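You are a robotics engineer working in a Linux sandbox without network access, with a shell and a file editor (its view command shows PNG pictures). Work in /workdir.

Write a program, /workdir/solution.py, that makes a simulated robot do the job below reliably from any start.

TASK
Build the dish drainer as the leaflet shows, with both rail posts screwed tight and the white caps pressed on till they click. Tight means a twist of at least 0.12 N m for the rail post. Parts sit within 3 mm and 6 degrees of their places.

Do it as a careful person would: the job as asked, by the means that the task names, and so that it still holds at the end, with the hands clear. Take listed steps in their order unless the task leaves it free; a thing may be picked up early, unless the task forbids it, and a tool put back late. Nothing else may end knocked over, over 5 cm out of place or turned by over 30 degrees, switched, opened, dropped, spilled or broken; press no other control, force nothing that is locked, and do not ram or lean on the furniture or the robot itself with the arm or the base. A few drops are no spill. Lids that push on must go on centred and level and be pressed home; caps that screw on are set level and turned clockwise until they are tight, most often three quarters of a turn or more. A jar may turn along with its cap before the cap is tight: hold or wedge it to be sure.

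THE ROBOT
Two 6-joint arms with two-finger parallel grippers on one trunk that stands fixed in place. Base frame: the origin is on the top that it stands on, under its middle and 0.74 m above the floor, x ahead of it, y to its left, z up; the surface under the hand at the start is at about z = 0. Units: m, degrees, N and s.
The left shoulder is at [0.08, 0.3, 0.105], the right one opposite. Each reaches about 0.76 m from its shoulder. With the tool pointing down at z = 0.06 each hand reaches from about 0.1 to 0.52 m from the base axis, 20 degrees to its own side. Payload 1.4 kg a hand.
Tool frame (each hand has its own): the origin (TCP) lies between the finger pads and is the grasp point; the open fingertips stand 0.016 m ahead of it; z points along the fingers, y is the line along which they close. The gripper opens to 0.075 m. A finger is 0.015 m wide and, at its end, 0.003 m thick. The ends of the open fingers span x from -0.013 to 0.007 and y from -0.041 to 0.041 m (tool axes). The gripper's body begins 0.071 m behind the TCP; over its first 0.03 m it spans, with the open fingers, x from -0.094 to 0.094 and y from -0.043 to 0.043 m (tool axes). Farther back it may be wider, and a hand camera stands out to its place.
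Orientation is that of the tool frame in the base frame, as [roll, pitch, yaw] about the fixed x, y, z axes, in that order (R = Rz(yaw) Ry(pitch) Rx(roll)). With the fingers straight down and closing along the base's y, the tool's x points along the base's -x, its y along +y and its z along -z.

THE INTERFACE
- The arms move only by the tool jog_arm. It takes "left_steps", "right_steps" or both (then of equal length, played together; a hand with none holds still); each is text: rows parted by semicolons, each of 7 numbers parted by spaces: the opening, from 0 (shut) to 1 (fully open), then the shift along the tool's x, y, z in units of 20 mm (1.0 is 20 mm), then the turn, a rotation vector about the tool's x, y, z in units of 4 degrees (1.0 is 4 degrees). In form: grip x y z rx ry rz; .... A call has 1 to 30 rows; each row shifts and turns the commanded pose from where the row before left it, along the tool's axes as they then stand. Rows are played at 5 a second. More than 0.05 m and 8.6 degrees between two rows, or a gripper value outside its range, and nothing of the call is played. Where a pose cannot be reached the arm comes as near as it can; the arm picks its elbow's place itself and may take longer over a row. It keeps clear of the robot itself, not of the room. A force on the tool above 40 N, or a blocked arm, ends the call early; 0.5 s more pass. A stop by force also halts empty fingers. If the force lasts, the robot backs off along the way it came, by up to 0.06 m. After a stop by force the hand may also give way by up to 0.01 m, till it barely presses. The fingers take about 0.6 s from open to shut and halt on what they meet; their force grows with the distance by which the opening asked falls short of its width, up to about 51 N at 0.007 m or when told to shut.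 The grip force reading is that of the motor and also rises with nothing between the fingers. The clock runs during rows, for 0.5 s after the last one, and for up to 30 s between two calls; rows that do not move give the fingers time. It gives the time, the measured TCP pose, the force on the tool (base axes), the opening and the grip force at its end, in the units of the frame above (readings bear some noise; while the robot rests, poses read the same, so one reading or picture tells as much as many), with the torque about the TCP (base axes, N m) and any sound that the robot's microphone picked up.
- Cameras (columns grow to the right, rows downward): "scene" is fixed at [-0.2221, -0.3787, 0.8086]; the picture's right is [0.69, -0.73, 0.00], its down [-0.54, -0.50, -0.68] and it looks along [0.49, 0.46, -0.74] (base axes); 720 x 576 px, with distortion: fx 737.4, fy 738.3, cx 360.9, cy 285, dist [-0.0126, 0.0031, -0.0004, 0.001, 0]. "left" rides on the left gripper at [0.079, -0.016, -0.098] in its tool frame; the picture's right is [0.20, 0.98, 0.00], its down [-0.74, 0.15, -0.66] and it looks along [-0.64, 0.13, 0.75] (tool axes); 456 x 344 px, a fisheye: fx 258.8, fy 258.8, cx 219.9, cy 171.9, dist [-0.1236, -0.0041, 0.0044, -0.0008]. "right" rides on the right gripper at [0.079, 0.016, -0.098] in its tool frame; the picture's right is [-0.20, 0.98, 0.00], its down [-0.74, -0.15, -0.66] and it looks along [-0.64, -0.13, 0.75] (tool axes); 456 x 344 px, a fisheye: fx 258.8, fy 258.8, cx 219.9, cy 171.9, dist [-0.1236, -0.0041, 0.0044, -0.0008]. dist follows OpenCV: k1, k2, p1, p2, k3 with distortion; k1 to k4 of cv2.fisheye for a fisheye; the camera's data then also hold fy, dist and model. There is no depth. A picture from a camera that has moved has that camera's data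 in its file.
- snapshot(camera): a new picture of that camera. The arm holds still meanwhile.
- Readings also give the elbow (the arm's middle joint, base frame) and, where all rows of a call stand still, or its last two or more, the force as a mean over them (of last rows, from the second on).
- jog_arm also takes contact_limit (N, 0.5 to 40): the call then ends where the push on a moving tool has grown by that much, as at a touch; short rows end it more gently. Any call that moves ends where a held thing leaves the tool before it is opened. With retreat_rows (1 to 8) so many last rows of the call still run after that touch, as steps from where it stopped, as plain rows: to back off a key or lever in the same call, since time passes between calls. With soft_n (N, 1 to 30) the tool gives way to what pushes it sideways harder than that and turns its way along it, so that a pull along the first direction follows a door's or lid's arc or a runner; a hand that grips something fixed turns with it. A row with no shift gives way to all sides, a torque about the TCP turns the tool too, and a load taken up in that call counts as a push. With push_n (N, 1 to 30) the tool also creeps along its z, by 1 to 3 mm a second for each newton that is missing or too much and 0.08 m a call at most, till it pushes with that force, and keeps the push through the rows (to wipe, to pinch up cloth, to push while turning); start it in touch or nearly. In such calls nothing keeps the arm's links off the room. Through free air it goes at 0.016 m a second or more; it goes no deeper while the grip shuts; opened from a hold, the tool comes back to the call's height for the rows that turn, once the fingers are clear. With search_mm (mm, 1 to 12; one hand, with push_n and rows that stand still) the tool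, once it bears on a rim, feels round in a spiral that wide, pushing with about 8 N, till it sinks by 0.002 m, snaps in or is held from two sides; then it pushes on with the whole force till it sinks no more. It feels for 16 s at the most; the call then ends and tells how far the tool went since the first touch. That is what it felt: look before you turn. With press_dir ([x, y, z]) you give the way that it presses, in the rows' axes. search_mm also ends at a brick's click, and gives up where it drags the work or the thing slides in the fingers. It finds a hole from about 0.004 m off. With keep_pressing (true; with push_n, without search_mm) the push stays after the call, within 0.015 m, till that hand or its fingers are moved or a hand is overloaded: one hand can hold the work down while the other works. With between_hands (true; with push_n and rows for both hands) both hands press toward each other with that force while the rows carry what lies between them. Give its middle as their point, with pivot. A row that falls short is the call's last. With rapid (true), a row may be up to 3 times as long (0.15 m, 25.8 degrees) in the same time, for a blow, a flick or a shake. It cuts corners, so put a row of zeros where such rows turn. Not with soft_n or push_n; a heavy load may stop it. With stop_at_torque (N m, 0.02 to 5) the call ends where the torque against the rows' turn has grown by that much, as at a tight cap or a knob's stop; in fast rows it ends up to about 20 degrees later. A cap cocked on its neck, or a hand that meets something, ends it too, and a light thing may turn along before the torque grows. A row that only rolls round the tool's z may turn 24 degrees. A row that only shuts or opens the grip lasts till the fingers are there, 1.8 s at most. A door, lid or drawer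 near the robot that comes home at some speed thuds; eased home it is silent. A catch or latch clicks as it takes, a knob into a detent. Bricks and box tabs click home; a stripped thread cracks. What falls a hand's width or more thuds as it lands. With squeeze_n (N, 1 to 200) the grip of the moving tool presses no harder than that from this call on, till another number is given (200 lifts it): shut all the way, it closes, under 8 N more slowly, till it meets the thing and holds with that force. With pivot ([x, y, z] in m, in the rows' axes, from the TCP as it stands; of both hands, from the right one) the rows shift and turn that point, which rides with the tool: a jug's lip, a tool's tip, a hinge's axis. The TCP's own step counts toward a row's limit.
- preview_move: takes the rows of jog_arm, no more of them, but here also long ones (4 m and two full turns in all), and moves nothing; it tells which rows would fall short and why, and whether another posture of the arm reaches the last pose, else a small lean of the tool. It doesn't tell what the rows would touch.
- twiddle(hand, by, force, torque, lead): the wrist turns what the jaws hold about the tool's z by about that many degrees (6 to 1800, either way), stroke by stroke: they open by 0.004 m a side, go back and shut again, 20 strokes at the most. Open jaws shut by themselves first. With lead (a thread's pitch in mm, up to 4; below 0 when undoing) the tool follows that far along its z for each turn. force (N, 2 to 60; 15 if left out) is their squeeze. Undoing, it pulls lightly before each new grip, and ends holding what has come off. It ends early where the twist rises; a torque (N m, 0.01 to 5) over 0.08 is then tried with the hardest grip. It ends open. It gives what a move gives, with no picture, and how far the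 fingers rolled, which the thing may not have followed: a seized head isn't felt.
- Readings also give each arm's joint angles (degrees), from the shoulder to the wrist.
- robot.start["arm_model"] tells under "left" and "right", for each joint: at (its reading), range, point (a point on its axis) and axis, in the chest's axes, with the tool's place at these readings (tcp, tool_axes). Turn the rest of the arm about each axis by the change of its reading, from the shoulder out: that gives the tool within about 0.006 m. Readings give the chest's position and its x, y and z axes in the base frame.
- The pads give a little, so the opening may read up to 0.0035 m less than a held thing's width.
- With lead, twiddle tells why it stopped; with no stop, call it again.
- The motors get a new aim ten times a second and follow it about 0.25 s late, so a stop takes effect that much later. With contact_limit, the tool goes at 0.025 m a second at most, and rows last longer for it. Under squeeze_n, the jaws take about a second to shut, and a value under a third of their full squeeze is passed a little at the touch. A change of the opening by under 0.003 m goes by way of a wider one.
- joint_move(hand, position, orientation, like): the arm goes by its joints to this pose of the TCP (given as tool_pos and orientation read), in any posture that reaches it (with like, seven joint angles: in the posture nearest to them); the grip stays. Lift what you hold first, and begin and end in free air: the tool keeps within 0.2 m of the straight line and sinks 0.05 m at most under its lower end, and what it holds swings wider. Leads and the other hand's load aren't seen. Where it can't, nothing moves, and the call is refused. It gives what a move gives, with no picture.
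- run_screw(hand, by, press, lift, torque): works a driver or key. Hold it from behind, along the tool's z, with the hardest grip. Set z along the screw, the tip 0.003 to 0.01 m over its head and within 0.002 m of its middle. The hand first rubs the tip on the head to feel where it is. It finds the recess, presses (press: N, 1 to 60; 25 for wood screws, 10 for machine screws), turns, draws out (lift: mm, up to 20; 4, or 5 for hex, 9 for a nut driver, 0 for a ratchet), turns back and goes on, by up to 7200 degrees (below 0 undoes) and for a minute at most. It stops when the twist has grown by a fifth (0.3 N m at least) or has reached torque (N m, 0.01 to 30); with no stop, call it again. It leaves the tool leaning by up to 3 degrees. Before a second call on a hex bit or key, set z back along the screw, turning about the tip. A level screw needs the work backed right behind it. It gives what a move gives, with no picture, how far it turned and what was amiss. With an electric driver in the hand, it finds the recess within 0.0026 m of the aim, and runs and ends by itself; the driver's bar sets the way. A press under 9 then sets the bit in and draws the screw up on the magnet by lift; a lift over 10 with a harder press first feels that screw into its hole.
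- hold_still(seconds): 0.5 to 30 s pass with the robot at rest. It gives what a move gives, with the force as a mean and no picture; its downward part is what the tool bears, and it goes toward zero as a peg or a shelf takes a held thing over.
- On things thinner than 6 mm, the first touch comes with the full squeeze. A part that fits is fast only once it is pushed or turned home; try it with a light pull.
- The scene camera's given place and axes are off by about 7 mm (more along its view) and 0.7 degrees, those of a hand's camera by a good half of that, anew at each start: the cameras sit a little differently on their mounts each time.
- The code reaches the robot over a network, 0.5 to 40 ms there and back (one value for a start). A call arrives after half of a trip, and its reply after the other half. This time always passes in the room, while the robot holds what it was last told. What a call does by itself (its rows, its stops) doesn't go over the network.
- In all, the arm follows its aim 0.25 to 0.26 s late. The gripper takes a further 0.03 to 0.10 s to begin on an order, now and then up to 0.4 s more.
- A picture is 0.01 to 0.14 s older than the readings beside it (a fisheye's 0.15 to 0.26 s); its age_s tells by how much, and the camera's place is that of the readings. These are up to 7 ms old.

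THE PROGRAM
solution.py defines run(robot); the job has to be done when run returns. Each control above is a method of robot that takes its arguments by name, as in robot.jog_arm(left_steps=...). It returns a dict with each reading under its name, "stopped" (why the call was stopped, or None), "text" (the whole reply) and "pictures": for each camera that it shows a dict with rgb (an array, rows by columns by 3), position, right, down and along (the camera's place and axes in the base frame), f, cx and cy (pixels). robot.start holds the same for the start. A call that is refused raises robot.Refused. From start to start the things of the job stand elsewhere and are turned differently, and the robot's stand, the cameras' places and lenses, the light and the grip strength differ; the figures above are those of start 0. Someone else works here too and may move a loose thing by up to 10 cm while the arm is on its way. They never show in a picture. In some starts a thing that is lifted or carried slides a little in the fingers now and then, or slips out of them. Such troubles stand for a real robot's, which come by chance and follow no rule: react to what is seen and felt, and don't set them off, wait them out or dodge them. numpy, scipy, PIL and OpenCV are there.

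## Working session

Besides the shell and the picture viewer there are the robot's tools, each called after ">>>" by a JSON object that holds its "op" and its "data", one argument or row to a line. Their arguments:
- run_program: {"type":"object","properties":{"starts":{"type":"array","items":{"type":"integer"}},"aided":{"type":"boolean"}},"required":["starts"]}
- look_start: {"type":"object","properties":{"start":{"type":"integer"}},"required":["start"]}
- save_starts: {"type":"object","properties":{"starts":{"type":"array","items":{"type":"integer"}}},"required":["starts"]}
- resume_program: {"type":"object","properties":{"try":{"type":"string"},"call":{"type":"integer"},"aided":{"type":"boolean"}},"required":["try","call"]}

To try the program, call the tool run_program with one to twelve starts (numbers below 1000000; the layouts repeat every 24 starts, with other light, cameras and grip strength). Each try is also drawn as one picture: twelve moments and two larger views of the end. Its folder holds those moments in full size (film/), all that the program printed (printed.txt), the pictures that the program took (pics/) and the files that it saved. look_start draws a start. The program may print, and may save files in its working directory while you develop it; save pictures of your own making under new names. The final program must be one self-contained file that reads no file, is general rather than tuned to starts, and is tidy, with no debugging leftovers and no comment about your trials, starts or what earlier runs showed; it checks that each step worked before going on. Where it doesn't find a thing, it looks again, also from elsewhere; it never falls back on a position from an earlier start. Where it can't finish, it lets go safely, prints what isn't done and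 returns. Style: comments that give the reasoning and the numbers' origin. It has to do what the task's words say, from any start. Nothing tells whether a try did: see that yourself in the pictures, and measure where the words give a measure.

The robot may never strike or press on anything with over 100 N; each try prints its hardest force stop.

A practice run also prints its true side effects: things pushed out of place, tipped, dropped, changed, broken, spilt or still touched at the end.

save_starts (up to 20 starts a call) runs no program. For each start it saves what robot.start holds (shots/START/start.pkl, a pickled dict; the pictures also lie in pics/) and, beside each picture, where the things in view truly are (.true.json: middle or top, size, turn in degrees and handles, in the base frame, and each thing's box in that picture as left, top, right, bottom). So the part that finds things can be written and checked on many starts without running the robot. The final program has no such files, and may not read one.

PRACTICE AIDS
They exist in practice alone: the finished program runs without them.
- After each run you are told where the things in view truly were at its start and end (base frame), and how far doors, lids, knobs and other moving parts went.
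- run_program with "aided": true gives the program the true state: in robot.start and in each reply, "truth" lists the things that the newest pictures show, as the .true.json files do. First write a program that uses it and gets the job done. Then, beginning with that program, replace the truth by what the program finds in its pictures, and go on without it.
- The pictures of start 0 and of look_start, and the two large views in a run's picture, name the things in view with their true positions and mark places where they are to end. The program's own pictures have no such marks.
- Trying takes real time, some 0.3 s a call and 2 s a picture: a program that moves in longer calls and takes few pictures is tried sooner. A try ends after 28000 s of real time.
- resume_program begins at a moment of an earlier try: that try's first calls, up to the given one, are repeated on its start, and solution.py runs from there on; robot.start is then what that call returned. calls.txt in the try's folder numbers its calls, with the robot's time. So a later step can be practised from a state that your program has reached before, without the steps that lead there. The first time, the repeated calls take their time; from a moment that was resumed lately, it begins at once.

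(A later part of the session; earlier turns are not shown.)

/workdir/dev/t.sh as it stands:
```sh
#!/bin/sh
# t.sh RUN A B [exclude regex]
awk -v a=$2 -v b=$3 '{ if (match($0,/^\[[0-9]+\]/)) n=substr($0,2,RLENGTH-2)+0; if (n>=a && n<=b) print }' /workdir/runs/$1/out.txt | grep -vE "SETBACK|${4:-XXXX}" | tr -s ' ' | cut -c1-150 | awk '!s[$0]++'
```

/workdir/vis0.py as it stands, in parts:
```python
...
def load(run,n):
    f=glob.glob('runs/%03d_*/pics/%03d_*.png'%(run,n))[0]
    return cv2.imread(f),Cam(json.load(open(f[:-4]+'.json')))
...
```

```bash
cd /workdir; cat src/85_fit.py
```

```text
# ---------------------------------------------------------------- fitting parts

# A leaning end catches in its hole from 0 to 10 mm short of it, and up to 2 mm beside it.
# Where it lands, try by try (mm along and across the drag):
LANDINGS = [(-5, 0), (-8, 0), (-6, 1.5), (-6, -1.5), (-2, 0), (-11, 0)]
PAD_TORQUE = 0.125          # N m; half of what turns a part between the pads
PEG_SWAY = 7.0              # mm; how far the top of a glass peg gives way in its loose hole
PUSHES = (6.0, 15.0, 22.0)  # N; most parts sink under the first, and a cap clicks at about 12 N
MAX_BEND = 10 * DEG         # the farthest that a push may take a joint's aim from the joint
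SCREW_SQUEEZE = 42.0        # N; the pads slip round a post at about 0.3 N m then, which is tight and spares the thread
TIGHT = 0.14                # N m beyond the wrist's own friction; the task asks for 0.12
SEATED = 2.2 * MM           # the task allows 3 mm, and the pictures tell a height to within 1 mm


def squared(local):
    """The nearest pose, in tool axes, at which a part lies centred and flat between the pads."""
    across = local[:3, :3] @ unit(local[1, :3] * [1, 1, 0])
    local = pose(PAD) @ nudge(np.r_[0, 0, 0, np.cross(across, EY)]) @ pose(-PAD) @ local
    return shift(y=-local[1, 3]) @ local


class Fitter:
    """The hand work: taking a part, easing it into its place, and making it fast."""

    def __init__(self, world, eyes, survey, planner):
        self.world, self.eyes, self.survey, self.planner = world, eyes, survey, planner

    def take(self, carry):
        """Grips a part; tells False, before touching it, if it has to be planned for anew."""
        part, arm, kind = carry.part, carry.arm, carry.part.kind
        planned = carry.place @ carry.hold
        grasp = inverse(part.pose) @ planned
        self.world.go(arm, arm.joints_for(shift(z=clear_above(part, planned)) @ planned), carry.opening)
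        if not self.survey.sight(part, [self.eyes.look(arm)]) > STILL_THERE:
            self.survey.doubt(part)
        tool = part.pose @ grasp
        if norm((tool - planned)[:3, 3]) > 9 * MM:
            return False
        spare = apply(tool, FINGERTIPS)[:, 2].min() - part.skin[:, 2].min()
        # A low part leaves no room for an error in height, so the fingertips go on till they touch what it lies on.
        rises = np.r_[np.arange(clear_above(part, tool), 14 * MM, -7 * MM), np.array([11, 8, 6, 5]) * MM]
        arm.settle(arm.joints_for(shift(z=rises + max(-spare, 0)) @ tool), PAD)
        arm.move(arm.joints_for(shift(z=np.linspace(4 * MM + max(-spare, 0), -(spare + 2 * MM) * (spare < 8 * MM), 4)) @ tool))
        trace('  at', apply(inverse(arm.pose), tool[:3, 3]) * 1000, 'tips', (apply(arm.pose, FINGERTIPS)[:, 2].min() - part.skin[:, 2].min()) * 1000, arm.force)
        arm.grip(0.0, squeeze_n=200)
        trace('  gripped', arm.width * 1000, arm.reply[arm.side + '_gripper_force'])
        if not arm.grips(kind):
            self.survey.doubted.append(part)
            self.survey.missed.append(part.middle)
            raise Setback(f"the {kind.name} is not between the fingers")
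        # The jaws centre the part and square it to their pads.
        local = inverse(arm.pose) @ tool
        local = pose(local[:3, 3] * [1, 0, 1]) @ spin(1, turn_of(local)[1]) @ inverse(carry.hold)
        part.put(arm.pose @ local, arm)
        arm.held = part
        return True

    def shove(self, part):
        """Pushes a part that cannot be gripped as it lies, and has it looked for afterward."""
        (arm, path), before = self.planner.shove(part), part.middle
        self.survey.missed.append(before)
        if not arm:
            self.survey.lose(part)
            raise Setback(f"the {part.kind.name} is out of reach")
        hover, _, start, _, end = path
        self.world.go(arm, arm.joints_for(hover), SHOVE_OPENING)
        self.survey.sight(part, [self.eyes.look(arm)])
        amends = np.clip((part.middle - before) * [1, 1, 0], -4 * MM, 4 * MM)
        arm.settle(arm.joints_for(pose(amends + np.linspace(hover - start, 0, 9)[:, :3, 3]) @ start), PAD)
        self.survey.lose(part)
        arm.move(arm.joints_for(pose(amends + np.outer(np.r_[np.linspace(0, 1, 20), 0.95, 0.9], (end - start)[:3, 3])) @ start))

    def see_held(self, arm, view):
        """Finds how far the part has slid or turned between the pads; the farther, the clearer the picture must be.

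        The camera sits to one side of the jaws, so the knowledge that they centre the part also tells its distance.
        """
        part, kind, tool = arm.held, arm.held.kind, arm.pose
        expected, trials = tool @ squared(part.local), []
        along = expected[:3, 2 if kind.round else 0]
        frame = pose(apply(tool, PAD), np.c_[along, np.cross(tool[:3, 1], along), tool[:3, 1]])

        def moved(x):
            return frame @ nudge(x) @ inverse(frame)

        # Shifts along the part, sideways on the pads and toward one pad, then turns about these.
        spread = np.array([1.3 * MM, 1.2 * MM, 0.2 * MM, 0.1 * DEG, 0.2 * DEG, 1.2 * DEG])
        if kind is CAP:
            spread[[0, 1, 2, 5]] = MM, 2 * MM, 0.12 * MM, 0.3 * DEG    # it was gripped with the fingertips on the table, and has no lever
        slides = grid(np.linspace(-1, 1, 41) * min(kind.half.max() / 2, 25 * MM), np.arange(-8, 9, 2) * MM, [0])
        for turn in [0] if kind is CAP else np.arange(-36, 37, 1.5) * DEG:
            shifts = apply(spin(2, turn), slides)
            rarity = np.log1p((slides / spread[:3]) ** 2).sum(1) + np.log1p((turn / spread[5]) ** 2)
            outline = kind.outline(moved([0, 0, 0, 0, 0, turn]) @ expected, view.eye)
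            scores = contrast(view, outline, shifts @ frame[:3, :3].T, None) - (1.5 if kind is CAP else 0.8) * rarity
            trials.append((scores.max(), np.r_[shifts[scores.argmax()], 0, 0, turn]))
        start = max(trials, key=lambda trial: trial[0])[1]
        outline = placed(inverse(moved(start)), kind.outline(moved(start) @ expected, view.eye))
        x, _, hits = fit_edges(view, lambda x: placed(moved(x), outline), np.hypot(spread, start), None, (2, 1.5), start)
        trace('  held', hits.sum() / (len(hits) + 3), (apply(moved(x) @ expected, part.kind.low * EZ) - apply(expected, part.kind.low * EZ)) @ frame[:3, :3] * 1000, x[3:] / DEG)
        part.put(moved(x) @ expected if hits.sum() > 0.4 * len(hits) + 2 else expected, arm)

    def approach(self, arm, site, way):
        """Brings the held part over its place, and looks at both. way(place, side) gives the part's pose there."""
        part = arm.held
        (cost,), (place,), (side,) = self.planner.stances(arm, part, site, inverse(part.local)[None])
        if np.isinf(cost):
            raise Setback(f"the {part.kind.name} cannot be placed as it is held")
        turn = inverse(site.pose) @ place
        self.world.go(arm, arm.joints_for(way(place, side) @ inverse(part.local)))
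        view = self.eyes.look(arm)
        if site.parent and self.survey.sight(site.parent, [view]) < STILL_THERE:
            self.survey.doubt(site.parent)
        # The dark holes behind the part's end look much like that end, so their rims are blanked out.
        for hole in sites(site.parent) if site.parent else []:
            if hole.kind not in (CAP, RAIL):
                rim = circle(hole.kind.solids[-1].half[0] + 0.4 * MM, 24, hole.kind.low + hole.depth)
                cv2.polylines(view.open, [np.round(view.project(apply(hole.pose, rim))).astype(np.int32)], True, 0, 2)
        self.see_held(arm, view)
        return site.pose @ turn, side

    def set_down(self, arm, site):
        """Lowers the held part onto the table till it rests there."""
        place = self.approach(arm, site, lambda place, _: shift(z=HOVER) @ place)[0]
        rises = np.array([11, 8, 5, 2, 0, -2, -3]) * MM
        arm.move(arm.joints_for(shift(z=rises) @ place @ inverse(arm.held.local)))

    def offer(self, arm, site, landing):
        """Starts the held part in its place; tells whether it went in.

        Holes have no lead-in and the arm is good to a millimetre or two only. So the part lands leaning, short of
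        its place, is dragged till its low edge catches, and is stood up there with a little wiggle.
        """
        part, kind = arm.held, arm.held.kind

        def axes(place, side):
            """Along the drag, across it, and up."""
            toward = drag_of(kind, place @ leaning(kind, side))
            return np.array([toward, np.cross(EZ, toward), EZ])

        def poses(place, side, rows):
            """Rows give the lower end's way along the drag and height over the rim in mm, and the share of the lean."""
            return np.array([pose([way, landing[1], height + site.depth / MM] @ axes(place, side) * MM)
                             @ place @ leaning(kind, side * share) for way, height, share in rows])

        stance = self.approach(arm, site, lambda *stance: poses(*stance, [(landing[0], HOVER / MM, 1)])[0])
        self.eyes.calibration.loosen(1.5 * MM)
        frame, end = axes(*stance), apply(part.local, kind.low * EZ)

        def path(rows):
            return arm.joints_for(poses(*stance, rows) @ inverse(part.local))

        def move(rows, forces=np.zeros(3), still=0):
            """Gives where the lower end has got to, in mm."""
            arm.move(path(rows), forces=forces @ frame, point=end, still=still)
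            gap = frame @ (apply(arm.pose, end) - apply(site.pose, (kind.low + site.depth) * EZ)) / MM
            trace('    end', gap, frame[:2] @ part.pose[:3, 2] / DEG, frame @ arm.force)
            return gap

        give, sway = frame @ arm.give(end) @ frame.T, PEG_SWAY * (kind is CAP)
        trace('  offer side', stance[1], landing, 'give', give[2] * 1000, np.diag(give)[:2] * 1000, 'lever', norm(end - PAD) * 1000, 'K', np.linalg.inv(give)[2] / 1000)
        arm.settle(path([(landing[0], z, 1) for z in (11, 8, 6, 5)]), end)
        landed = move([(landing[0], z, 1) for z in (3, 1, -0.5, -2)])
        ways = np.linspace(min(landed[0], -2), 3 + sway, 5 + int((max(-landed[0], 0) + sway) / 2))[1:]
        # The holders are so light that they slide under a newton or so.
        pull = np.clip(PAD_TORQUE / norm(end - PAD), 1.3, 2.0) if site.parent.kind is BASE else 0.7
        drag = pull * np.minimum(0.5 + 0.25 * np.arange(len(ways)), 1)
        # The wrist is soft, and the line from it to the end is stiff. That turns a push along the drag, or an aim
        # beyond where the end has caught, into a rise; the downward force has to outweigh both.
        lift = np.linalg.inv(give)[2, 0] * np.maximum(ways + 2 - sway, 0) * MM
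        down = np.clip(np.maximum((drag * give[2, 0] + 3.5 * MM) / give[2, 2], 1.1 * pull + lift), 1.1 * pull, 6)
        steer = np.clip((landing[1] - landed[1]) / max(-landed[0], 3), -0.4, 0.4)
        across = steer * drag + 0.3 * (-1) ** np.arange(len(ways))
        dragged = move([(way, landed[2] - 1, 1) for way in ways], np.c_[drag, across, -down], 1)
        if dragged[0] > 9 + 1.5 * sway and dragged[2] > landed[2] - 2:
            return False
        depth, lean = landed[2] - np.arange(3, 10), np.maximum(np.linspace(0.8, -0.4, 7), 0)
        wiggle = np.c_[[0.8, 0.8, 0.8, 0.6, 0.4, 0, 0], [0.4, -0.4] * 3 + [0]] * pull
        stood = move(np.c_[(1 + sway) * (lean > 0.1), depth, lean], np.c_[wiggle, np.full(7, -max(down[-1], 2 * pull, 2.5))])
        # Even beside its hole, the end's middle comes down by the height of its low edge.
        sunk = max(landed[2], -0.5) - stood[2] - kind.half[1] * LEANS[kind][1] / MM
        return sunk > 3.5 and (kind is CUP or norm(stood[:2]) < 14)

    def press(self, arm, site):
        """Pushes the started part home along its axis, so that the loose base is not shoved; tells whether it is in."""
        part, kind = arm.held, arm.held.kind
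        point = apply(part.local, kind.low * EZ)
        start, rounds = apply(arm.pose, point), np.r_[circle(1, 3), -circle(1, 3), np.zeros((3, 3))]

        def height():
            return (part.pose - site.pose)[2, 3]

        for count, push in enumerate(PUSHES):
            # A cap takes its swaying peg back upright. The others go straight down from where their hole has led them.
            end = apply(arm.pose, point)
            home = np.r_[site.pose[:2, 3] if kind is CAP else end[:2], end[2] - max(height(), MM)]
            ends = end + np.outer([0.4, 0.7] + [1] * 7, home - end)
            # A little sideways force that goes round, and then some rocking, frees a part that has jammed askew.
            turns = Rotation.from_rotvec(np.cross(part.pose[:3, 2], EZ) + 2 * DEG * count * rounds).as_matrix()
            push = min(push, MAX_BEND / np.abs(arm.rates(arm.q, point)[2] / STIFFNESS).max())
            forces = np.outer(np.r_[np.linspace(4, push, 4), [push] * 4, push / 2], -EZ) + rounds
            path = arm.joints_for(pose(ends, turns) @ pose(-end) @ arm.pose)
            arm.move(np.r_[path, path[-1:]], forces=np.r_[forces, [-2 * EZ]], point=point)
            trace('  pressed', push, (part.pose - site.pose)[:3, 3] * 1000, part.pose[:2, 2] / DEG, arm.force, self.clicked())
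            if kind is not CAP and norm((apply(arm.pose, point) - start)[:2]) > 12 * MM + norm((start - site.pose[:3, 3])[:2]):
                return False
            if self.clicked() if kind is CAP else abs(height()) < 2.5 * MM:
                return True
            if height() < (-9 if kind is CAP else 0) * MM:
                break
        return abs(height()) < 7 * MM and kind is not CAP

    def clicked(self):
        """Whether a click has been heard since the last part was fitted."""
        return any(arm.clicked for arm in self.world.arms)

    @staticmethod
    def caught(arm):
        """Whether the held rod's lower end is in a hole. Its height does not prove that, as it may have slid in the jaws.

        Light pushes from side to side move an end that stands beside its hole by 9 mm or more, else by half of that at most.
        """
        part, rest, reached = arm.held, np.tile(arm.q, (3, 1)), []
        for push in (1.3, -1.3, 0):
            arm.move(rest, forces=push * arm.pose[:3, 1] - 0.5 * EZ, point=part.local[:3, 3])
            reached.append(apply(part.pose, part.kind.low * EZ))
        trace('  wiggled', part.kind.name, norm(reached[0] - reached[1]) * 1000)
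        return norm(reached[0] - reached[1]) < 7 * MM

    def start_thread(self, arm, site):
        """Turns the post a little under a push, after which it stands by itself; tells whether it is low enough for that."""
        post, turns = arm.held, spin(2, -np.arange(STROKE_STEP, FIRST_TURN + DEG, STROKE_STEP))
        place, stud = shift(z=THREAD) @ site.pose @ spin(2, yaw_of(inverse(site.pose) @ post.pose)), post.local[:3, 3]
        arm.move(arm.joints_for(place @ turns @ inverse(post.local)), forces=-PUSHES[0] * EZ, point=stud, still=1)
        trace('  started', (post.pose - site.pose)[:3, 3] * 1000, arm.force)
        return (post.pose - site.pose)[2, 3] < THREAD + 5 * MM

    def fasten(self, arm, site):
        """Makes a started part safe to let go of; tells whether it is."""
        kind = arm.held.kind
        home = self.start_thread(arm, site) if kind is POST and site.final else self.press(arm, site)
        return home and (kind not in RODS or not site.final or self.caught(arm))

    def place(self, arm, site):
        """Puts the held part in a place and lets go of it. If it will not go in, it is put down to be taken anew."""
        part = arm.held
        if not site.depth:
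            self.set_down(arm, site)
        elif not (site.has(part) and self.fasten(arm, site)):
            if not any(self.offer(arm, site, landing) and self.fasten(arm, site) for landing in LANDINGS):
                self.planner.shun(arm, arm.q)
                if site.final:
                    self.put_down(arm)
                raise Setback(f"the {part.kind.name} does not go into its place")
        arm.grip(part.kind.width + PLAY)
        part.put(site.pose, site.parent)
        arm.held = None

    def put_down(self, arm):
        part, hold = arm.held, inverse(arm.held.local)[None]
        self.place(arm, min(self.planner.relays(part), key=lambda site: self.planner.stances(arm, part, site, hold)[0][0]))

    def screw(self, post):
        """Turns the started post clockwise, stroke by stroke, till it is down and two strokes running find it tight."""
        (arm, stroke), opening = self.planner.swing(post), POST.width + PLAY
        trace('  stroke', arm.side, len(stroke), np.arcsin(norm(stroke[0][:2, 2])) / DEG)
        self.world.go(arm, arm.joints_for(post.pose @ stroke[0]), opening)
        friction, tight = 0.08, 0
        # The thread takes about four turns.
        for count in range(int(2400 * DEG / ((len(stroke) - 1) * STROKE_STEP))):
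            self.eyes.calibration.loosen(1.5 * MM)
            view = self.eyes.look(arm)
            if self.survey.sight_base(view) < STILL_THERE:
                self.survey.doubt(post.parent)
            if tight >= (5 if self.height(post, [view]) > SEATED else 2):
                return
            path = arm.joints_for(post.pose @ stroke)
            arm.grip(0.0, squeeze_n=SCREW_SQUEEZE)
            if not arm.grips(POST):
                self.survey.doubted.append(post)
                raise Setback("the post is not between the fingers")
            arm.move(path[1:], forces=-(2.0 if count else 5.0) * EZ, point=inverse(stroke[0])[:3, 3])
            tight = tight + 1 if arm.twist > friction + TIGHT else 0
            trace('  turned', arm.twist, friction, arm.force, (arm.pose - post.pose @ stroke[-1])[:3, 3] * 1000, arm.reply.get('heard'))
            arm.grip(opening)
            arm.move(path[-2::-1], still=1)
            # The way back, with open jaws, shows the wrist's own friction.
            friction = (friction + max(-arm.twist, 0.06)) / 2
        raise Setback("the post does not get tight")

    def height(self, part, views):
        """How far the worst point of a part on the base is above its place; not a number if the pictures do not show it."""
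        frame = pose(part.pose[:3, 3], np.c_[EZ, EX, EY])
        spread = np.array([6 * MM, 0.3 * MM, 0.3 * MM, 0.3 * DEG, DEG, DEG])
        place, support = self.eyes.fit(part, views, (7 * MM, 0.1 * MM), spread, True, frame, 6 * MM)
        trace('  seated', support, (place - part.pose)[:3, 3] * 1000, place[:2, 2] / DEG)
        return (apply(place, part.kind.skin()) - part.skin)[:, 2].max() if support > 0.55 else np.nan

    def confirm(self, arm, part):
        """Checks that a part sits in its place: a cap by its click, the others by two pictures, or by more."""
        if part.kind is CAP:
            if not self.clicked():
                raise Setback("the cap has not clicked")
            return
        views = [self.eyes.look(arm)]
        self.world.rise(arm)
        for look in (lambda: [self.eyes.look(arm)], lambda: self.eyes.tour(part.skin[::5], 3)):
            views += look()
            self.survey.sight(part.parent, views[-3:])
            height = self.height(part, views)
            # A height that stays when the part has been pressed again is the pictures' error.
            if -2 * SEATED < height < min(SEATED + MM * self.survey.vouched.count(part), 2 * SEATED):
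                return
        part.put(shift(z=np.nan_to_num(height)) @ part.pose, part.parent)
        self.survey.doubted.append(part)
        raise Setback(f"the {part.kind.name} is not seen to sit in its place")
```

```bash
cd /workdir && cat src/90_job.py; ls runs/032_start68 runs/032_start68/film | head -60
```

```text
# ---------------------------------------------------------------- the job

TRIES = 16      # for each step; a regrasp, or a part that is found elsewhere, also takes one


class Job:
    def __init__(self, robot):
        self.robot, self.world = robot, World(robot)
        for arm in self.world.arms:
            arm.find_mount(robot.start["pictures"][arm.side])
        self.eyes = Eyes(self.world, robot.start["pictures"])
        self.survey, self.planner = Survey(self.world, self.eyes), Planner(self.world)
        self.fitter = Fitter(self.world, self.eyes, self.survey, self.planner)

    def persist(self, step, *arguments):
        """Repeats a step till it tells that it is done; after a setback, it goes on from how things are then."""
        self.planner.shunned, self.survey.vouched, self.survey.missed = [], [], []
        for _ in range(TRIES):
            try:
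                self.regroup()
                if step(*arguments):
                    return True
            except (Setback, self.robot.Refused, np.linalg.LinAlgError) as setback:
                trace('SETBACK')
                print(f"Setback: {setback}.")
                self.planner.shun(*self.world.latest)
        return False

    def regroup(self):
        """Frees the hands of what they are not meant to hold, and looks for what has slipped out or is in doubt."""
        for arm in self.world.arms:
            part = arm.held
            if part and not arm.grips(part.kind):
                print(f"The {part.kind.name} has slipped out of the {arm.side} hand.")
                arm.held = None
                self.survey.lose(part)
            if not arm.held and not arm.opening:
                arm.grip(arm.width + PLAY)
        self.survey.resolve()

    def advance(self, goal):
        """Carries a part to the goal, or nearer to it; tells whether it is fitted."""
        world, fitter = self.world, self.fitter
        parts = [part for part in world.of(goal.kind) if not part.fitted]
        if not parts:
            self.survey.locate(Thing(goal.kind, goal.pose))
            return False
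        # What is in a hand, or on the base but not fitted, comes first; else the parts near the robot do.
        parts.sort(key=lambda part: norm(part.middle[:2] - OPEN_SPOT))
        parts = ([part for part in parts if part.parent in world.arms]
                 or [part for part in parts if part.parent is goal.parent or world.distances(part.skin, [goal.parent], FAR).min() < 2 * MM]
                 or parts)
        part, arm = parts[0], None
        if not (goal.kind is POST and part.parent is goal.parent and goal.has(part)):
            carry = self.planner.plan(parts, goal)
            if not carry:
                fitter.put_down(part.parent) if part.parent in world.arms else fitter.shove(part.parent or part)
                return False
            part, arm = carry.part, carry.arm
            trace(goal.kind.name, arm.side, 'pitch', np.arctan2(carry.hold[0, 2], -carry.hold[2, 2]) / DEG, 'cost', self.planner.cost, part.middle * 1000, 'to', carry.site.middle * 1000, 't', arm.reply['clock'])
            if not arm.held and not fitter.take(carry):
                return False
            fitter.place(arm, carry.site)
            if carry.site is not goal:
                return False
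        if goal.kind is POST:
            fitter.screw(part)
        else:
            fitter.confirm(arm, part)
        part.fitted = True
        for arm in world.arms:
            arm.clicked = False
        return True

    def withdraw(self):
        """Puts down what is still in a hand, and takes the hands away."""
        for arm in sorted(self.world.arms, key=lambda arm: -sweep(arm.q, PARKED)):
            if arm.held:
                self.fitter.put_down(arm)
            self.world.park(arm)
        return True

    def build(self):
        """Gives the names of the parts that are not fitted."""
        if not self.survey.base and not self.persist(self.survey.first_look):
            return ["all parts"]
        goals = sites(self.survey.base)
        for count, goal in enumerate(goals):
            if skip(self, goal): continue  # trace
            checkpoint(self)  # trace
            if count and (goal.kind is not goals[count - 1].kind or goal.kind in (POST, CAP)):
                self.persist(self.survey.review)
            if not self.persist(self.advance, goal):
                return [goal.kind.name for goal in goals[count:]]
        return []


def run(robot):
    job = Job(robot)
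    missing = job.build()
    job.persist(job.withdraw)
    print(f"Not fitted: {', '.join(missing)}." if missing else "The dish drainer is built.")
runs/032_start68:
calls.txt
film
film.png
log.pkl
out.txt
pics
printed.txt
solution.py
state_1513.pkl
state_1545.pkl
state_189.pkl
state_296.pkl
state_333.pkl
state_370.pkl
state_408.pkl
state_439.pkl
state_469.pkl
state_498.pkl
state_529.pkl
state_558.pkl
state_589.pkl
state_618.pkl
state_649.pkl
state_679.pkl
state_729.pkl
state_758.pkl
state_813.pkl
state_98.pkl

runs/032_start68/film:
00_0s.png
01_54s.png
02_107s.png
03_247s.png
04_396s.png
05_619s.png
06_994s.png
07_1226s.png
08_1512s.png
09_1864s.png
10_2297s.png
11_2731s.png
```

```bash
cd /workdir && dev/t.sh 032_start68 660 912 | cut -c1-170 | head -130
```

```text
[660] settle 1 [ 0.84 -0.49 2.14] [-0.1 -0.14 -0.3 0.18 -0.03 -0.16]
[661] settle 2 [-0.19 0.3 -0.97] [ 0.13 0.06 0.13 -0.13 -0.14 0.12]
[662] at [-0.86 -0.31 -0.86] tips 41.75 [0.4 0.9 1.6]
[663] gripped 10.70 58.10
[667] base 25 26 2.59 [-0.2 -0.45] -0.01
[667] held 0.52 [0.33 1.55 0.04] [ 0. 0.01 -1.37]
[667] offer side 1 (-5, 0) give [-1.19 -0.2 1.45] [6.74 9.12] lever 51.12 K [0.16 0.05 0.83]
[668] settle 0 [-0.19 -0.11 -0.14] [-0.02 0.18 -0.1 0.1 -0.02 -0.03]
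[669] end [-4.85 -0.29 1. ] [11.81 0.15] [ 0.41 -0.86 4.9 ]
[670] end [ 2.81 0.3 -1.86] [11.75 -0.02] [-4.82 2.72 0.5 ]
[671] end [ 0.75 0.35 -12.7 ] [-0.08 -0.41] [ 1.15 -2.36 0.3 ]
[672] pressed 6.00 [0.85 1.16 0.76] [ 0.11 -0.07] [ 1.1 -0.4 8.7] False
[675] wiggled plate peg 1.76
[679] base 21 22 0.20 [0.49 0.32] -0.02
[679] base 28 28 4.29 [-0.35 0.42] 0.08
[679] seated 0.79 [ 0.01 0. -0.37] [0.04 0.17]
[691] base 88 88 9.06 [-0.73 0.15] -0.05
[691] base 93 93 0.69 [-0.01 0.08] -0.02
[691] base 86 86 22.18 [ 0.53 -0.29] 0.04
[691] sight holder of the plate pegs 0.89 [358.39 344.81 10.95] [3.78 0.13] [-0.01 -0.01]
[691] sight holder of the posts 0.96 [ 215.57 -233.08 10.94] [0.37 0.33] [-0. 0.]
[691] sight cap 0.97 [ 150.81 -126.7 8.96] [0.28 0.24] [-0. 0.]
[691] sight cap 0.96 [114.91 204.43 8.89] [1.04 1.2 ] [0.01 0.06]
[691] sight cap 0.86 [ 416.01 -253.01 8.99] [-0.25 1.15] [0.01 0. ]
[691] sight glass peg 0.86 [ 133.5 -147.89 5.85] [ 0.37 -0.2 ] [57.24 2.52]
[691] sight glass peg 0.93 [ 239.05 -127.96 5.93] [0.85 0.08] [ 49.57 -28.74]
[691] sight glass peg 0.60 [-127.68 -229.91 6.16] [ 3.6 -1.76] [55.54 14.07]
[694] glass peg right pitch 58.00 cost 5.61 [ 239.05 -127.96 5.93] to [306.31 -6.21 77.5 ] t 1186.50
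[698] sight glass peg 0.92 [ 239.74 -128.75 5.5 ] [ 0.84 -0.53] [ 49.44 -28.96]
[699] settle 0 [-0.97 -0.78 -2.04] [-0.1 0.48 0.15 -0.07 0.03 0.08]
[700] settle 1 [0.51 0.35 0.52] [ 0.01 -0.03 -0.13 0.06 0.05 0.04]
[701] at [-3.73 0.87 5.79] tips 3.90 [-0.2 -0.7 4.5]
[702] gripped 10.50 58.00
[707] base 30 35 4.59 [-0.21 0.1 ] -0.01
[707] held 0.86 [-0.81 -0.86 -0.31] [-0.01 -0.07 0.12]
[707] offer side -1 (-5, 0) give [-3.09 -2.55 5.74] [3.04 9.99] lever 68.42 K [0.55 0.15 0.53]
[708] settle 0 [-0.03 -0.35 -0.43] [-0.06 -0.06 0.14 -0.11 0.11 0.05]
[709] end [-5.05 -0.7 0.04] [12.22 0.28] [1.79 0.9 5.1 ]
[710] end [ 0.53 -0.69 -2.64] [11.89 0.88] [-7.27 -3.16 2.6 ]
[711] end [ 0.86 0.31 -16.06] [-0.75 0.3 ] [-2.38 -0.79 3.5 ]
[712] pressed 6.00 [ 0.54 -0.67 -0.15] [-0.59 -0.09] [-1.3 0.6 2.3] False
[715] wiggled glass peg 3.08
[719] base 33 38 0.28 [ 0.38 -0.37] -0.01
[719] base unseen 9 10
[719] seated 0.68 [ 0.01 -0.03 2.21] [ 0.12 -0.23]
[729] base 65 65 3.98 [ 0.72 -0.35] -0.17
[729] base 45 45 5.40 [0.41 0.02] 0.05
[729] base 27 27 6.69 [-0.36 0.01] -0.01
[729] seated 0.85 [ 0.08 -0.01 0.75] [-0. -0.16]
[733] glass peg right pitch 58.00 cost 4.63 [-127.68 -229.91 6.16] to [232.78 3.56 77.5 ] t 1246.10
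[738] sight glass peg 0.87 [-128.14 -229.31 5.53] [-0.49 0.75] [55.57 13.95]
[739] settle 0 [ 0.42 -0.49 -0.15] [-0.16 0.14 0.02 0.13 0.12 0.33]
[740] at [-5.12 -2.5 4.72] tips 3.40 [3.5 0.7 7.4]
[741] gripped 10.50 57.50
[746] base 78 81 13.81 [-0.63 0.23] 0.07
[746] held 0.88 [ 0.17 -0.27 -0.25] [-0.01 -0.07 -0.09]
[746] offer side -1 (-5, 0) give [-5.65 -2.09 8.72] [4.21 7.83] lever 66.05 K [1.28 0.11 0.97]
[747] settle 0 [-0.37 -0.47 -0.27] [-0.07 -0.1 -0.07 0.34 0.19 0.05]
[748] end [-7.24 -1.01 0.89] [12.56 0.3 ] [0. 0.14 2.1 ]
[749] end [ 6.49 0.42 -5.54] [11.04 0.05] [-8.23 -1.25 2.7 ]
[750] end [ 5.35 0.79 -16.57] [-1.33 -0.13] [-1.22 -1.04 4.7 ]
[751] pressed 6.00 [-3.44 -3.11 0.27] [-0.15 -0.35] [ 1.3 -0.7 4.5] False
[754] wiggled glass peg 3.12
[758] base 66 70 0.44 [-0.42 0.12] 0.07
[758] base 28 28 3.77 [ 0.43 -0.39] -0.09
[758] seated 0.88 [0.02 0.01 0.32] [0.34 0.2 ]
[761] glass peg right pitch -62.00 cost 9.12 [ 133.5 -147.89 5.85] to [ 268.02 -213.74 73.44] t 1304.00
[764] sight glass peg 0.91 [ 135.83 -147.38 5.27] [2.32 0.56] [57.24 2.48]
[765] settle 0 [-0.13 -0.44 -0.89] [-0.18 0.24 0.05 -0.11 0.2 0.18]
[766] at [ 3.85 -0. 6.51] tips 2.80 [-2.1 0.2 8.8]
[767] gripped 10.40 58.20
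[772] sight holder of the posts 0.87 [ 216.31 -232.84 11.13] [0.75 0.24] [-0.02 0.01]
[772] held 0.91 [0.17 1.16 0.02] [0. 0.12 0.48]
[772] offer side 1 (-5, 0) give [-1.3 -0.64 3.34] [1.16 6.28] lever 84.42 K [0.68 0.1 0.58]
[773] settle 0 [-0.23 -1.63 -1.02] [ 0.03 0.37 0.3 -0.2 -0.1 0.38]
[774] settle 1 [-0.01 0.94 0.39] [ 0.06 -0.12 -0.14 0.11 0.06 -0.32]
[775] settle 2 [-0.1 1.37 -0.46] [ 0.1 -0.1 -0.08 -0.23 0.08 -0.08]
[777] end [-4.63 -0.92 -0.96] [11.78 0.49] [0.53 0.08 3.1 ]
[778] end [ 6.31 3.64 -9. ] [10.16 0.62] [-3.35 0.59 1.7 ]
[779] end [ 6.8 2.53 -17.04] [-2.07 -0.36] [ 4.47 -0.52 5.2 ]
[780] pressed 6.00 [-6.66 2.49 -0.61] [-0.3 -0.01] [ 1.5 -0.4 3.1] False
[787] glass peg right pitch 18.00 cost 1.55 [ 268.72 -213.42 73.64] to [223.27 -60.92 77.5 ] t 1342.10
[791] sight holder of the posts 0.67 [ 209.88 -231.49 10.8 ] [-6.43 1.35] [ 0.01 -0. ]
[791] sight glass peg 0.93 [ 262.42 -210.91 72.59] [0.27 0.82] [-0.04 0.06]
[792] settle 0 [-0.24 -0.3 0.09] [ 0.01 0.18 -0.17 0.25 -0.02 0.19]
[793] at [-0.24 -0.02 -0.13] tips 74.72 [1.1 0.6 2.7]
[794] gripped 10.50 57.70
[798] base 68 68 2.39 [-0.91 0.24] 0.22
[798] held 0.90 [ 1.17 0.41 -0.21] [-0. -0.07 -0.18]
[798] offer side -1 (-5, 0) give [-4.9 0.13 3.6 ] [11.38 8.02] lever 83.53 K [0.29 0. 0.67]
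[799] settle 0 [0.82 0.07 1.01] [-0.08 -0.1 -0.09 0.02 -0.07 -0.06]
[800] settle 1 [ 0.91 -1.03 -0.07] [-0.03 -0.07 0.05 0.02 -0.26 -0. ]
[801] settle 2 [-1.84 -1.3 -0.78] [ 0.01 -0.03 0.06 0.32 0.12 -0.11]
[803] end [-4.33 0.99 -0.31] [11.95 -0.07] [-1.75 -0.02 3.6 ]
[804] end [ 0.59 0.15 -2.97] [12.05 -0.02] [-4.8 -0.03 1.7 ]
[805] end [ -0.96 -0.25 -14.33] [-0.03 0.02] [-0.27 1.01 1.3 ]
[806] pressed 6.00 [0.99 1.31 0.07] [0. 0.14] [ 1. -0.4 8.2] False
[809] wiggled glass peg 3.41
[813] base 55 55 7.81 [-0.05 0.45] -0.10
[813] base 62 63 2.54 [ 0.4 -0.41] -0.04
[813] seated 0.83 [ 0.02 -0.02 -0.25] [ 0.11 -0. ]
[825] base 77 77 2.79 [-0.12 0.2 ] 0.08
[825] base 47 47 4.06 [ 0.31 -0.13] -0.10
[825] base 63 66 2.14 [-0.13 0.06] 0.03
[825] sight holder of the plate pegs 0.84 [356.87 342.99 11.03] [-1.53 -1.82] [0. 0.01]
[825] sight holder of the posts 0.80 [ 210.99 -231.97 11.01] [ 1.11 -0.48] [ 0. -0.]
[825] sight cap 0.96 [ 150.84 -126.28 8.97] [0.03 0.42] [-0. 0.]
[825] sight cap 0.96 [113.63 203.69 8.92] [-1.28 -0.74] [0.01 0.06]
[825] sight cap 0.91 [ 416.99 -253.34 8.93] [ 0.98 -0.33] [0.01 0. ]
[830] cap left pitch 26.00 cost 3.16 [ 150.84 -126.28 8.97] to [306.09 -6.43 142. ] t 1413.90
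[833] sight cap 0.91 [ 151.02 -126.83 10.22] [ 0.18 -0.58] [-0. 0.15]
[834] settle 0 [-0.22 1.05 -0.85] [ 0.08 0.23 -0.25 0.51 -0.19 -0.02]
[835] settle 1 [ 0.73 -0.01 1.78] [ 0.09 -0.22 -0.07 0.14 0.01 0.01]
[836] settle 2 [-0.38 -0.11 0.08] [-0.07 -0.05 0.06 -0.07 0.05 0.06]
[837] at [ 0.27 -0.06 -0.51] tips -1.02 [-0.2 0.6 4. ]
[838] gripped 19.70 58.20
[842] base 31 31 16.49 [0.35 0.28] 0.06
[842] held 0.48 [-0.37 -0.24 0.01] [-0. -0. 0.04]
[842] offer side 1 (-5, 0) give [-0.46 -0. 2.46] [7.29 5.49] lever 10.82 K [0.03 0. 0.41]
[843] settle 0 [-0.28 0.36 1.06] [ 0.05 -0.06 -0.16 0.21 -0.06 0.14]
[844] end [-5.23 0.53 -1.43] [-11.74 -0.22] [-5.6 0.81 3.4 ]
[845] end [16.65 -3.11 -6.55] [-13.91 0.58] [-5.64 0.45 4. ]
[846] end [ 1.22 -0.66 -13.56] [-0.42 0.18] [-3.75 -0.1 5.1 ]
[847] pressed 6.00 [ 0.11 -3.49 -2.01] [-0.1 0.88] [-0.4 1.1 4.1] False
[848] pressed 15.00 [ 1.16 -1.63 -1.55] [-0.65 0.7 ] [ 0.8 -0.9 3.9] False
[849] pressed 22.00 [ 1.46 -1.85 -1.63] [-0.72 0.77] [0.3 0.3 2.9] False
[853] base 30 30 1.46 [-0.29 0.7 ] 0.17
[853] held 0.54 [-0.18 0.32 0.02] [-0. -0.01 0.04]
[853] offer side 1 (-8, 0) give [-0.54 0.02 2.52] [7.29 5.55] lever 10.97 K [ 0.03 -0. 0.4 ]
[854] settle 0 [-0.66 0.24 2.05] [ 0.03 0.09 -0.63 0.6 -0.19 -0.07]
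```

View /workdir/runs/032_start68/film.png

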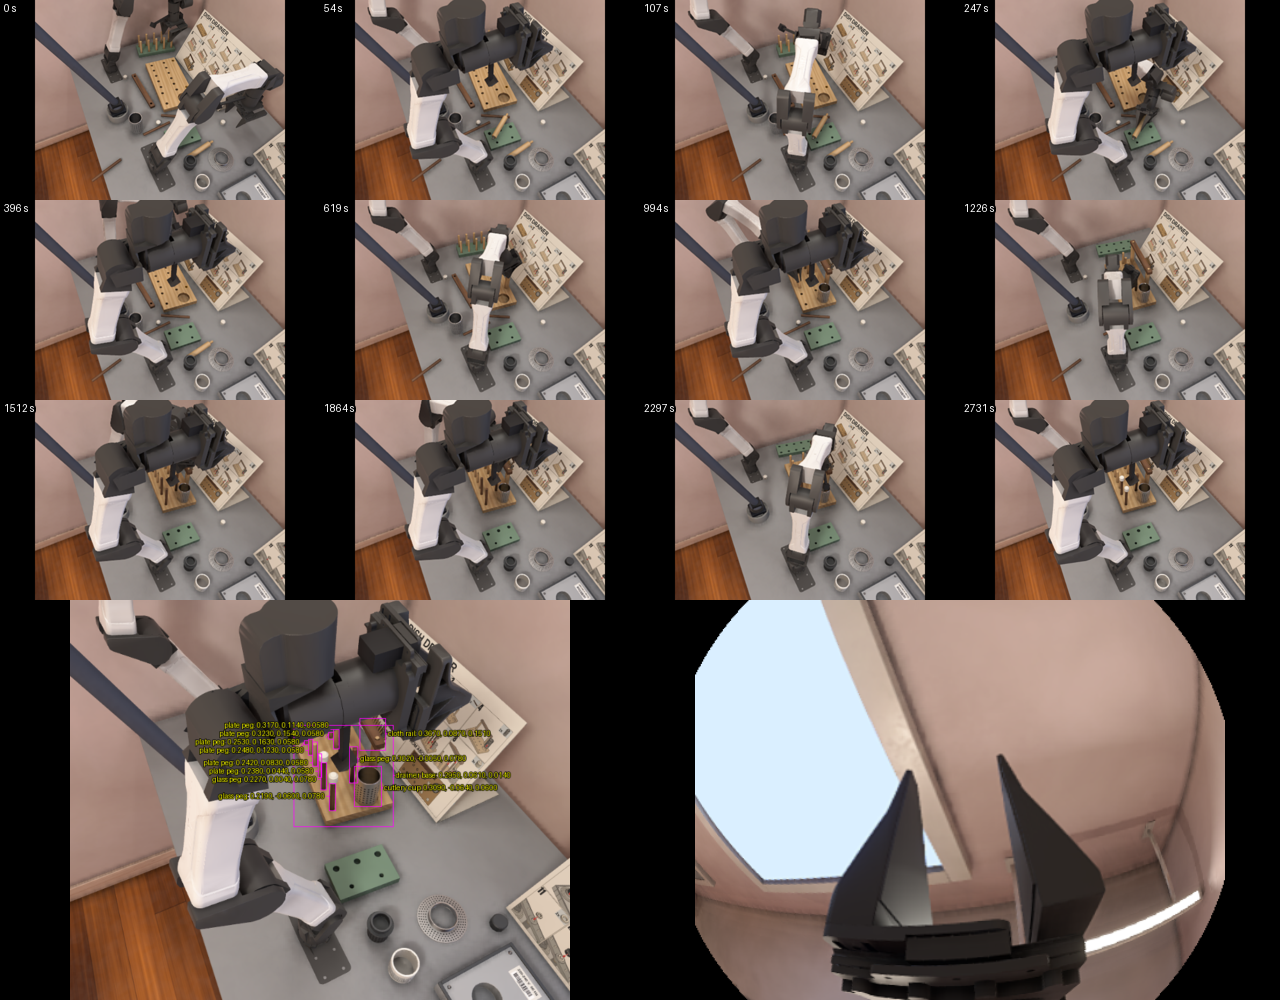

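```bash
cd /workdir && ls runs/032_start68/pics | wc -l; ls runs/032_start68/pics | tail -5; grep -n "^69[0-9]\|^70[0-9]\|^73[5-9]\|^74[0-9]" runs/032_start68/calls.txt | cut -c1-100 | head -40; cat dev/off.py | head -70; ls shots/20 shots/20/pics; python3 - <<'E'
import json
for t in json.load(open('/workdir/shots/20/pics/000_scene.true.json')) if True else []:
    print(t)
E
```

```text
442
975_right.png
985_right.json
985_right.png
997_right.json
997_right.png
690:690 1186.5 s jog_arm
691:691 1186.6 s snapshot
692:692 1188.7 s preview_move
693:693 1188.7 s preview_move
694:694 1188.7 s preview_move
695:695 1189.5 s joint_move
696:696 1196.0 s jog_arm
697:697 1197.8 s jog_arm
698:698 1197.8 s snapshot
699:699 1200.0 s jog_arm
700:700 1200.9 s jog_arm
701:701 1202.3 s jog_arm
702:702 1203.6 s jog_arm
703:703 1205.4 s jog_arm
704:704 1206.2 s joint_move
705:705 1214.5 s jog_arm
706:706 1215.8 s jog_arm
707:707 1215.8 s snapshot
708:708 1217.8 s jog_arm
709:709 1219.2 s jog_arm
735:735 1259.4 s joint_move
736:736 1266.1 s jog_arm
737:737 1267.4 s jog_arm
738:738 1267.5 s snapshot
739:739 1269.6 s jog_arm
740:740 1271.0 s jog_arm
741:741 1272.4 s jog_arm
742:742 1274.1 s jog_arm
743:743 1274.9 s joint_move
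744:744 1283.4 s jog_arm
745:745 1286.8 s jog_arm
746:746 1286.9 s snapshot
747:747 1288.8 s jog_arm
748:748 1290.2 s jog_arm
749:749 1292.3 s jog_arm
import glob,json,pickle,sys,os,time
sys.path.insert(0,'/workdir')
for _f in sorted(glob.glob('/workdir/src/*.py')): exec(compile(open(_f).read(),_f,'exec'))
from mont import mont
np.set_printoptions(precision=2,suppress=True,linewidth=200)
STARTS=[i for i in range(24) if i not in(18,21)]
def pic(f):
    d=json.load(open(f[:-4]+'.json'));d['rgb']=cv2.imread(f)[...,::-1].copy();return d
def rundir(run): return glob.glob('/workdir/runs/%03d_*'%run)[0] if isinstance(run,int) else '/workdir/runs/'+run
def rpic(run,n): return pic(glob.glob(rundir(run)+'/pics/%03d_*.png'%n)[0])
def spic(s,c): return pic(f'/workdir/shots/{s}/pics/000_{c}.png')
def show(v,sets=(),sc=2,box=None,gamma=1,text=None):
    im=(255*(np.clip(v.rgb[...,::-1],0,255)/255)**gamma).astype(np.uint8);o=np.zeros(2)
    if box is not None:
        x0,y0,x1,y1=[int(b) for b in box];im=cv2.copyMakeBorder(im,300,300,300,300,0)[y0+300:y1+300,x0+300:x1+300];o=np.array([x0,y0])
    im=cv2.resize(im,None,fx=sc,fy=sc,interpolation=cv2.INTER_CUBIC)
    for pts,col in zip(sets,[(0,255,0),(0,0,255),(255,255,0),(255,0,255),(0,255,255),(255,0,0)]*9):
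        for p in np.reshape(pts,(-1,2)):
            if np.all(np.abs(p)<3000): cv2.circle(im,tuple(int(round(c*16)) for c in((p-o+.5)*sc-.5)),16,col,-1,cv2.LINE_AA,4)
    if v.fisheye: im=im[::-1,::-1].copy()
    if text: cv2.putText(im,str(text),(3,14),0,0.5,(0,255,255),1)
    return im
exec(open('/workdir/dev/logwrap.py').read())
def Replay(run,upto=10**9): return Logged(None,load_log(rundir(run))[:upto+1])
def v8():
    V=pickle.load(open('/workdir/dev/v8.pkl','rb'));out={}
    for k,vs in V.items():
        for i,d in enumerate(vs):
            P=d['pose'];v=View(dict(rgb=d['rgb'],f=d['f'][0],fy=d['f'][1],cx=d['c'][0],cy=d['c'][1],model='fisheye',dist=d['dist'],right=P[:3,0],down=P[:3,1],along=P[:3,2],position=P[:3,3]));v.open=d['open'];out[k+str(i)]=v
    return out
def ortho(v,T,u,w,res=0.25,step=10,gamma=0.8):
    """picture of plane T (x right,y up) over ranges u,w in mm"""
    us=np.arange(u[0],u[1],res);ws=np.arange(w[1],w[0],-res)
    P=np.stack(np.broadcast_arrays(us[None],ws[:,None],0.),-1)*MM
    px=v.project(apply(T,P.reshape(-1,3))).reshape(len(ws),len(us),2).astype(np.float32)
    im=cv2.remap(v.rgb,px[...,0],px[...,1],cv2.INTER_CUBIC)[...,::-1];im=(255*(np.clip(im,0,255)/255)**gamma).astype(np.uint8).copy()
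    if step:
        for a in range(int(np.ceil(u[0]/step))*step,int(u[1]),step):
            x=int(round((a-u[0])/res))
            if (a//step)%2==0: cv2.putText(im,str(a),(x-8,10),0,0.35,(0,255,255),1)
            for b in range(int(np.ceil(w[0]/step))*step,int(w[1]),step):
                y=int(round((w[1]-b)/res));cv2.circle(im,(x,y),1,(255,255,0),-1)
                if (b//step)%2==0: cv2.putText(im,str(b),(0,y+4),0,0.35,(0,255,255),1)
    return im
def replay_views(run,*files,quiet=True):
    import io,contextlib
    for f in files: exec(compile(open('/workdir/dev/'+f).read(),f,'exec'),globals())
    ALL=[];_l=Arm.look
    def lk(s,*a,**k): v=_l(s,*a,**k);v.call=len(s.robot.log)-1;ALL.append(v);return v
    Arm.look=lk
    with contextlib.redirect_stdout(io.StringIO() if quiet else sys.stdout):
        try: main(Replay(run))
        except (End,AssertionError): pass
    Arm.look=_l
    return ALL
def side(v,p,u,w,res,step=10):
    d=p-v.eye;az=np.arctan2(d[1],d[0])
    return ortho(v,flat_pose(p[0],p[1],az-np.pi/2,p[2])@spin(0,np.pi/2),u,w,res,step)
def truth(s):
    out={}
    for f in glob.glob(f'/workdir/shots/{s}/pics/*.true.json'):
        for t in json.load(open(f))['things']: out[(t['name'],tuple(t.get('centre',())))]=t
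    return list(out.values())
def snaps(run,sel=None,sc=1,cols=4,gamma=1):
    ims=[]
    for i,(n,kw,r) in enumerate(load_log(rundir(run))):
        if n=='snapshot' and (sel is None or i in sel):
            ims.append(show(View(list(unpack(r)['pictures'].values())[0]),sc=sc,text=f"{i} {kw['camera']}",gamma=gamma))
    mont(ims,cols)
STD={'taken','stopped','text','clock','chest position','chest axes','pictures','real','truth','arm_model'}
shots/20:
pics
start.pkl

shots/20/pics:
000_left.json
000_left.png
000_left.true.json
000_right.json
000_right.png
000_right.true.json
000_scene.json
000_scene.png
000_scene.true.json
time_s
things
```

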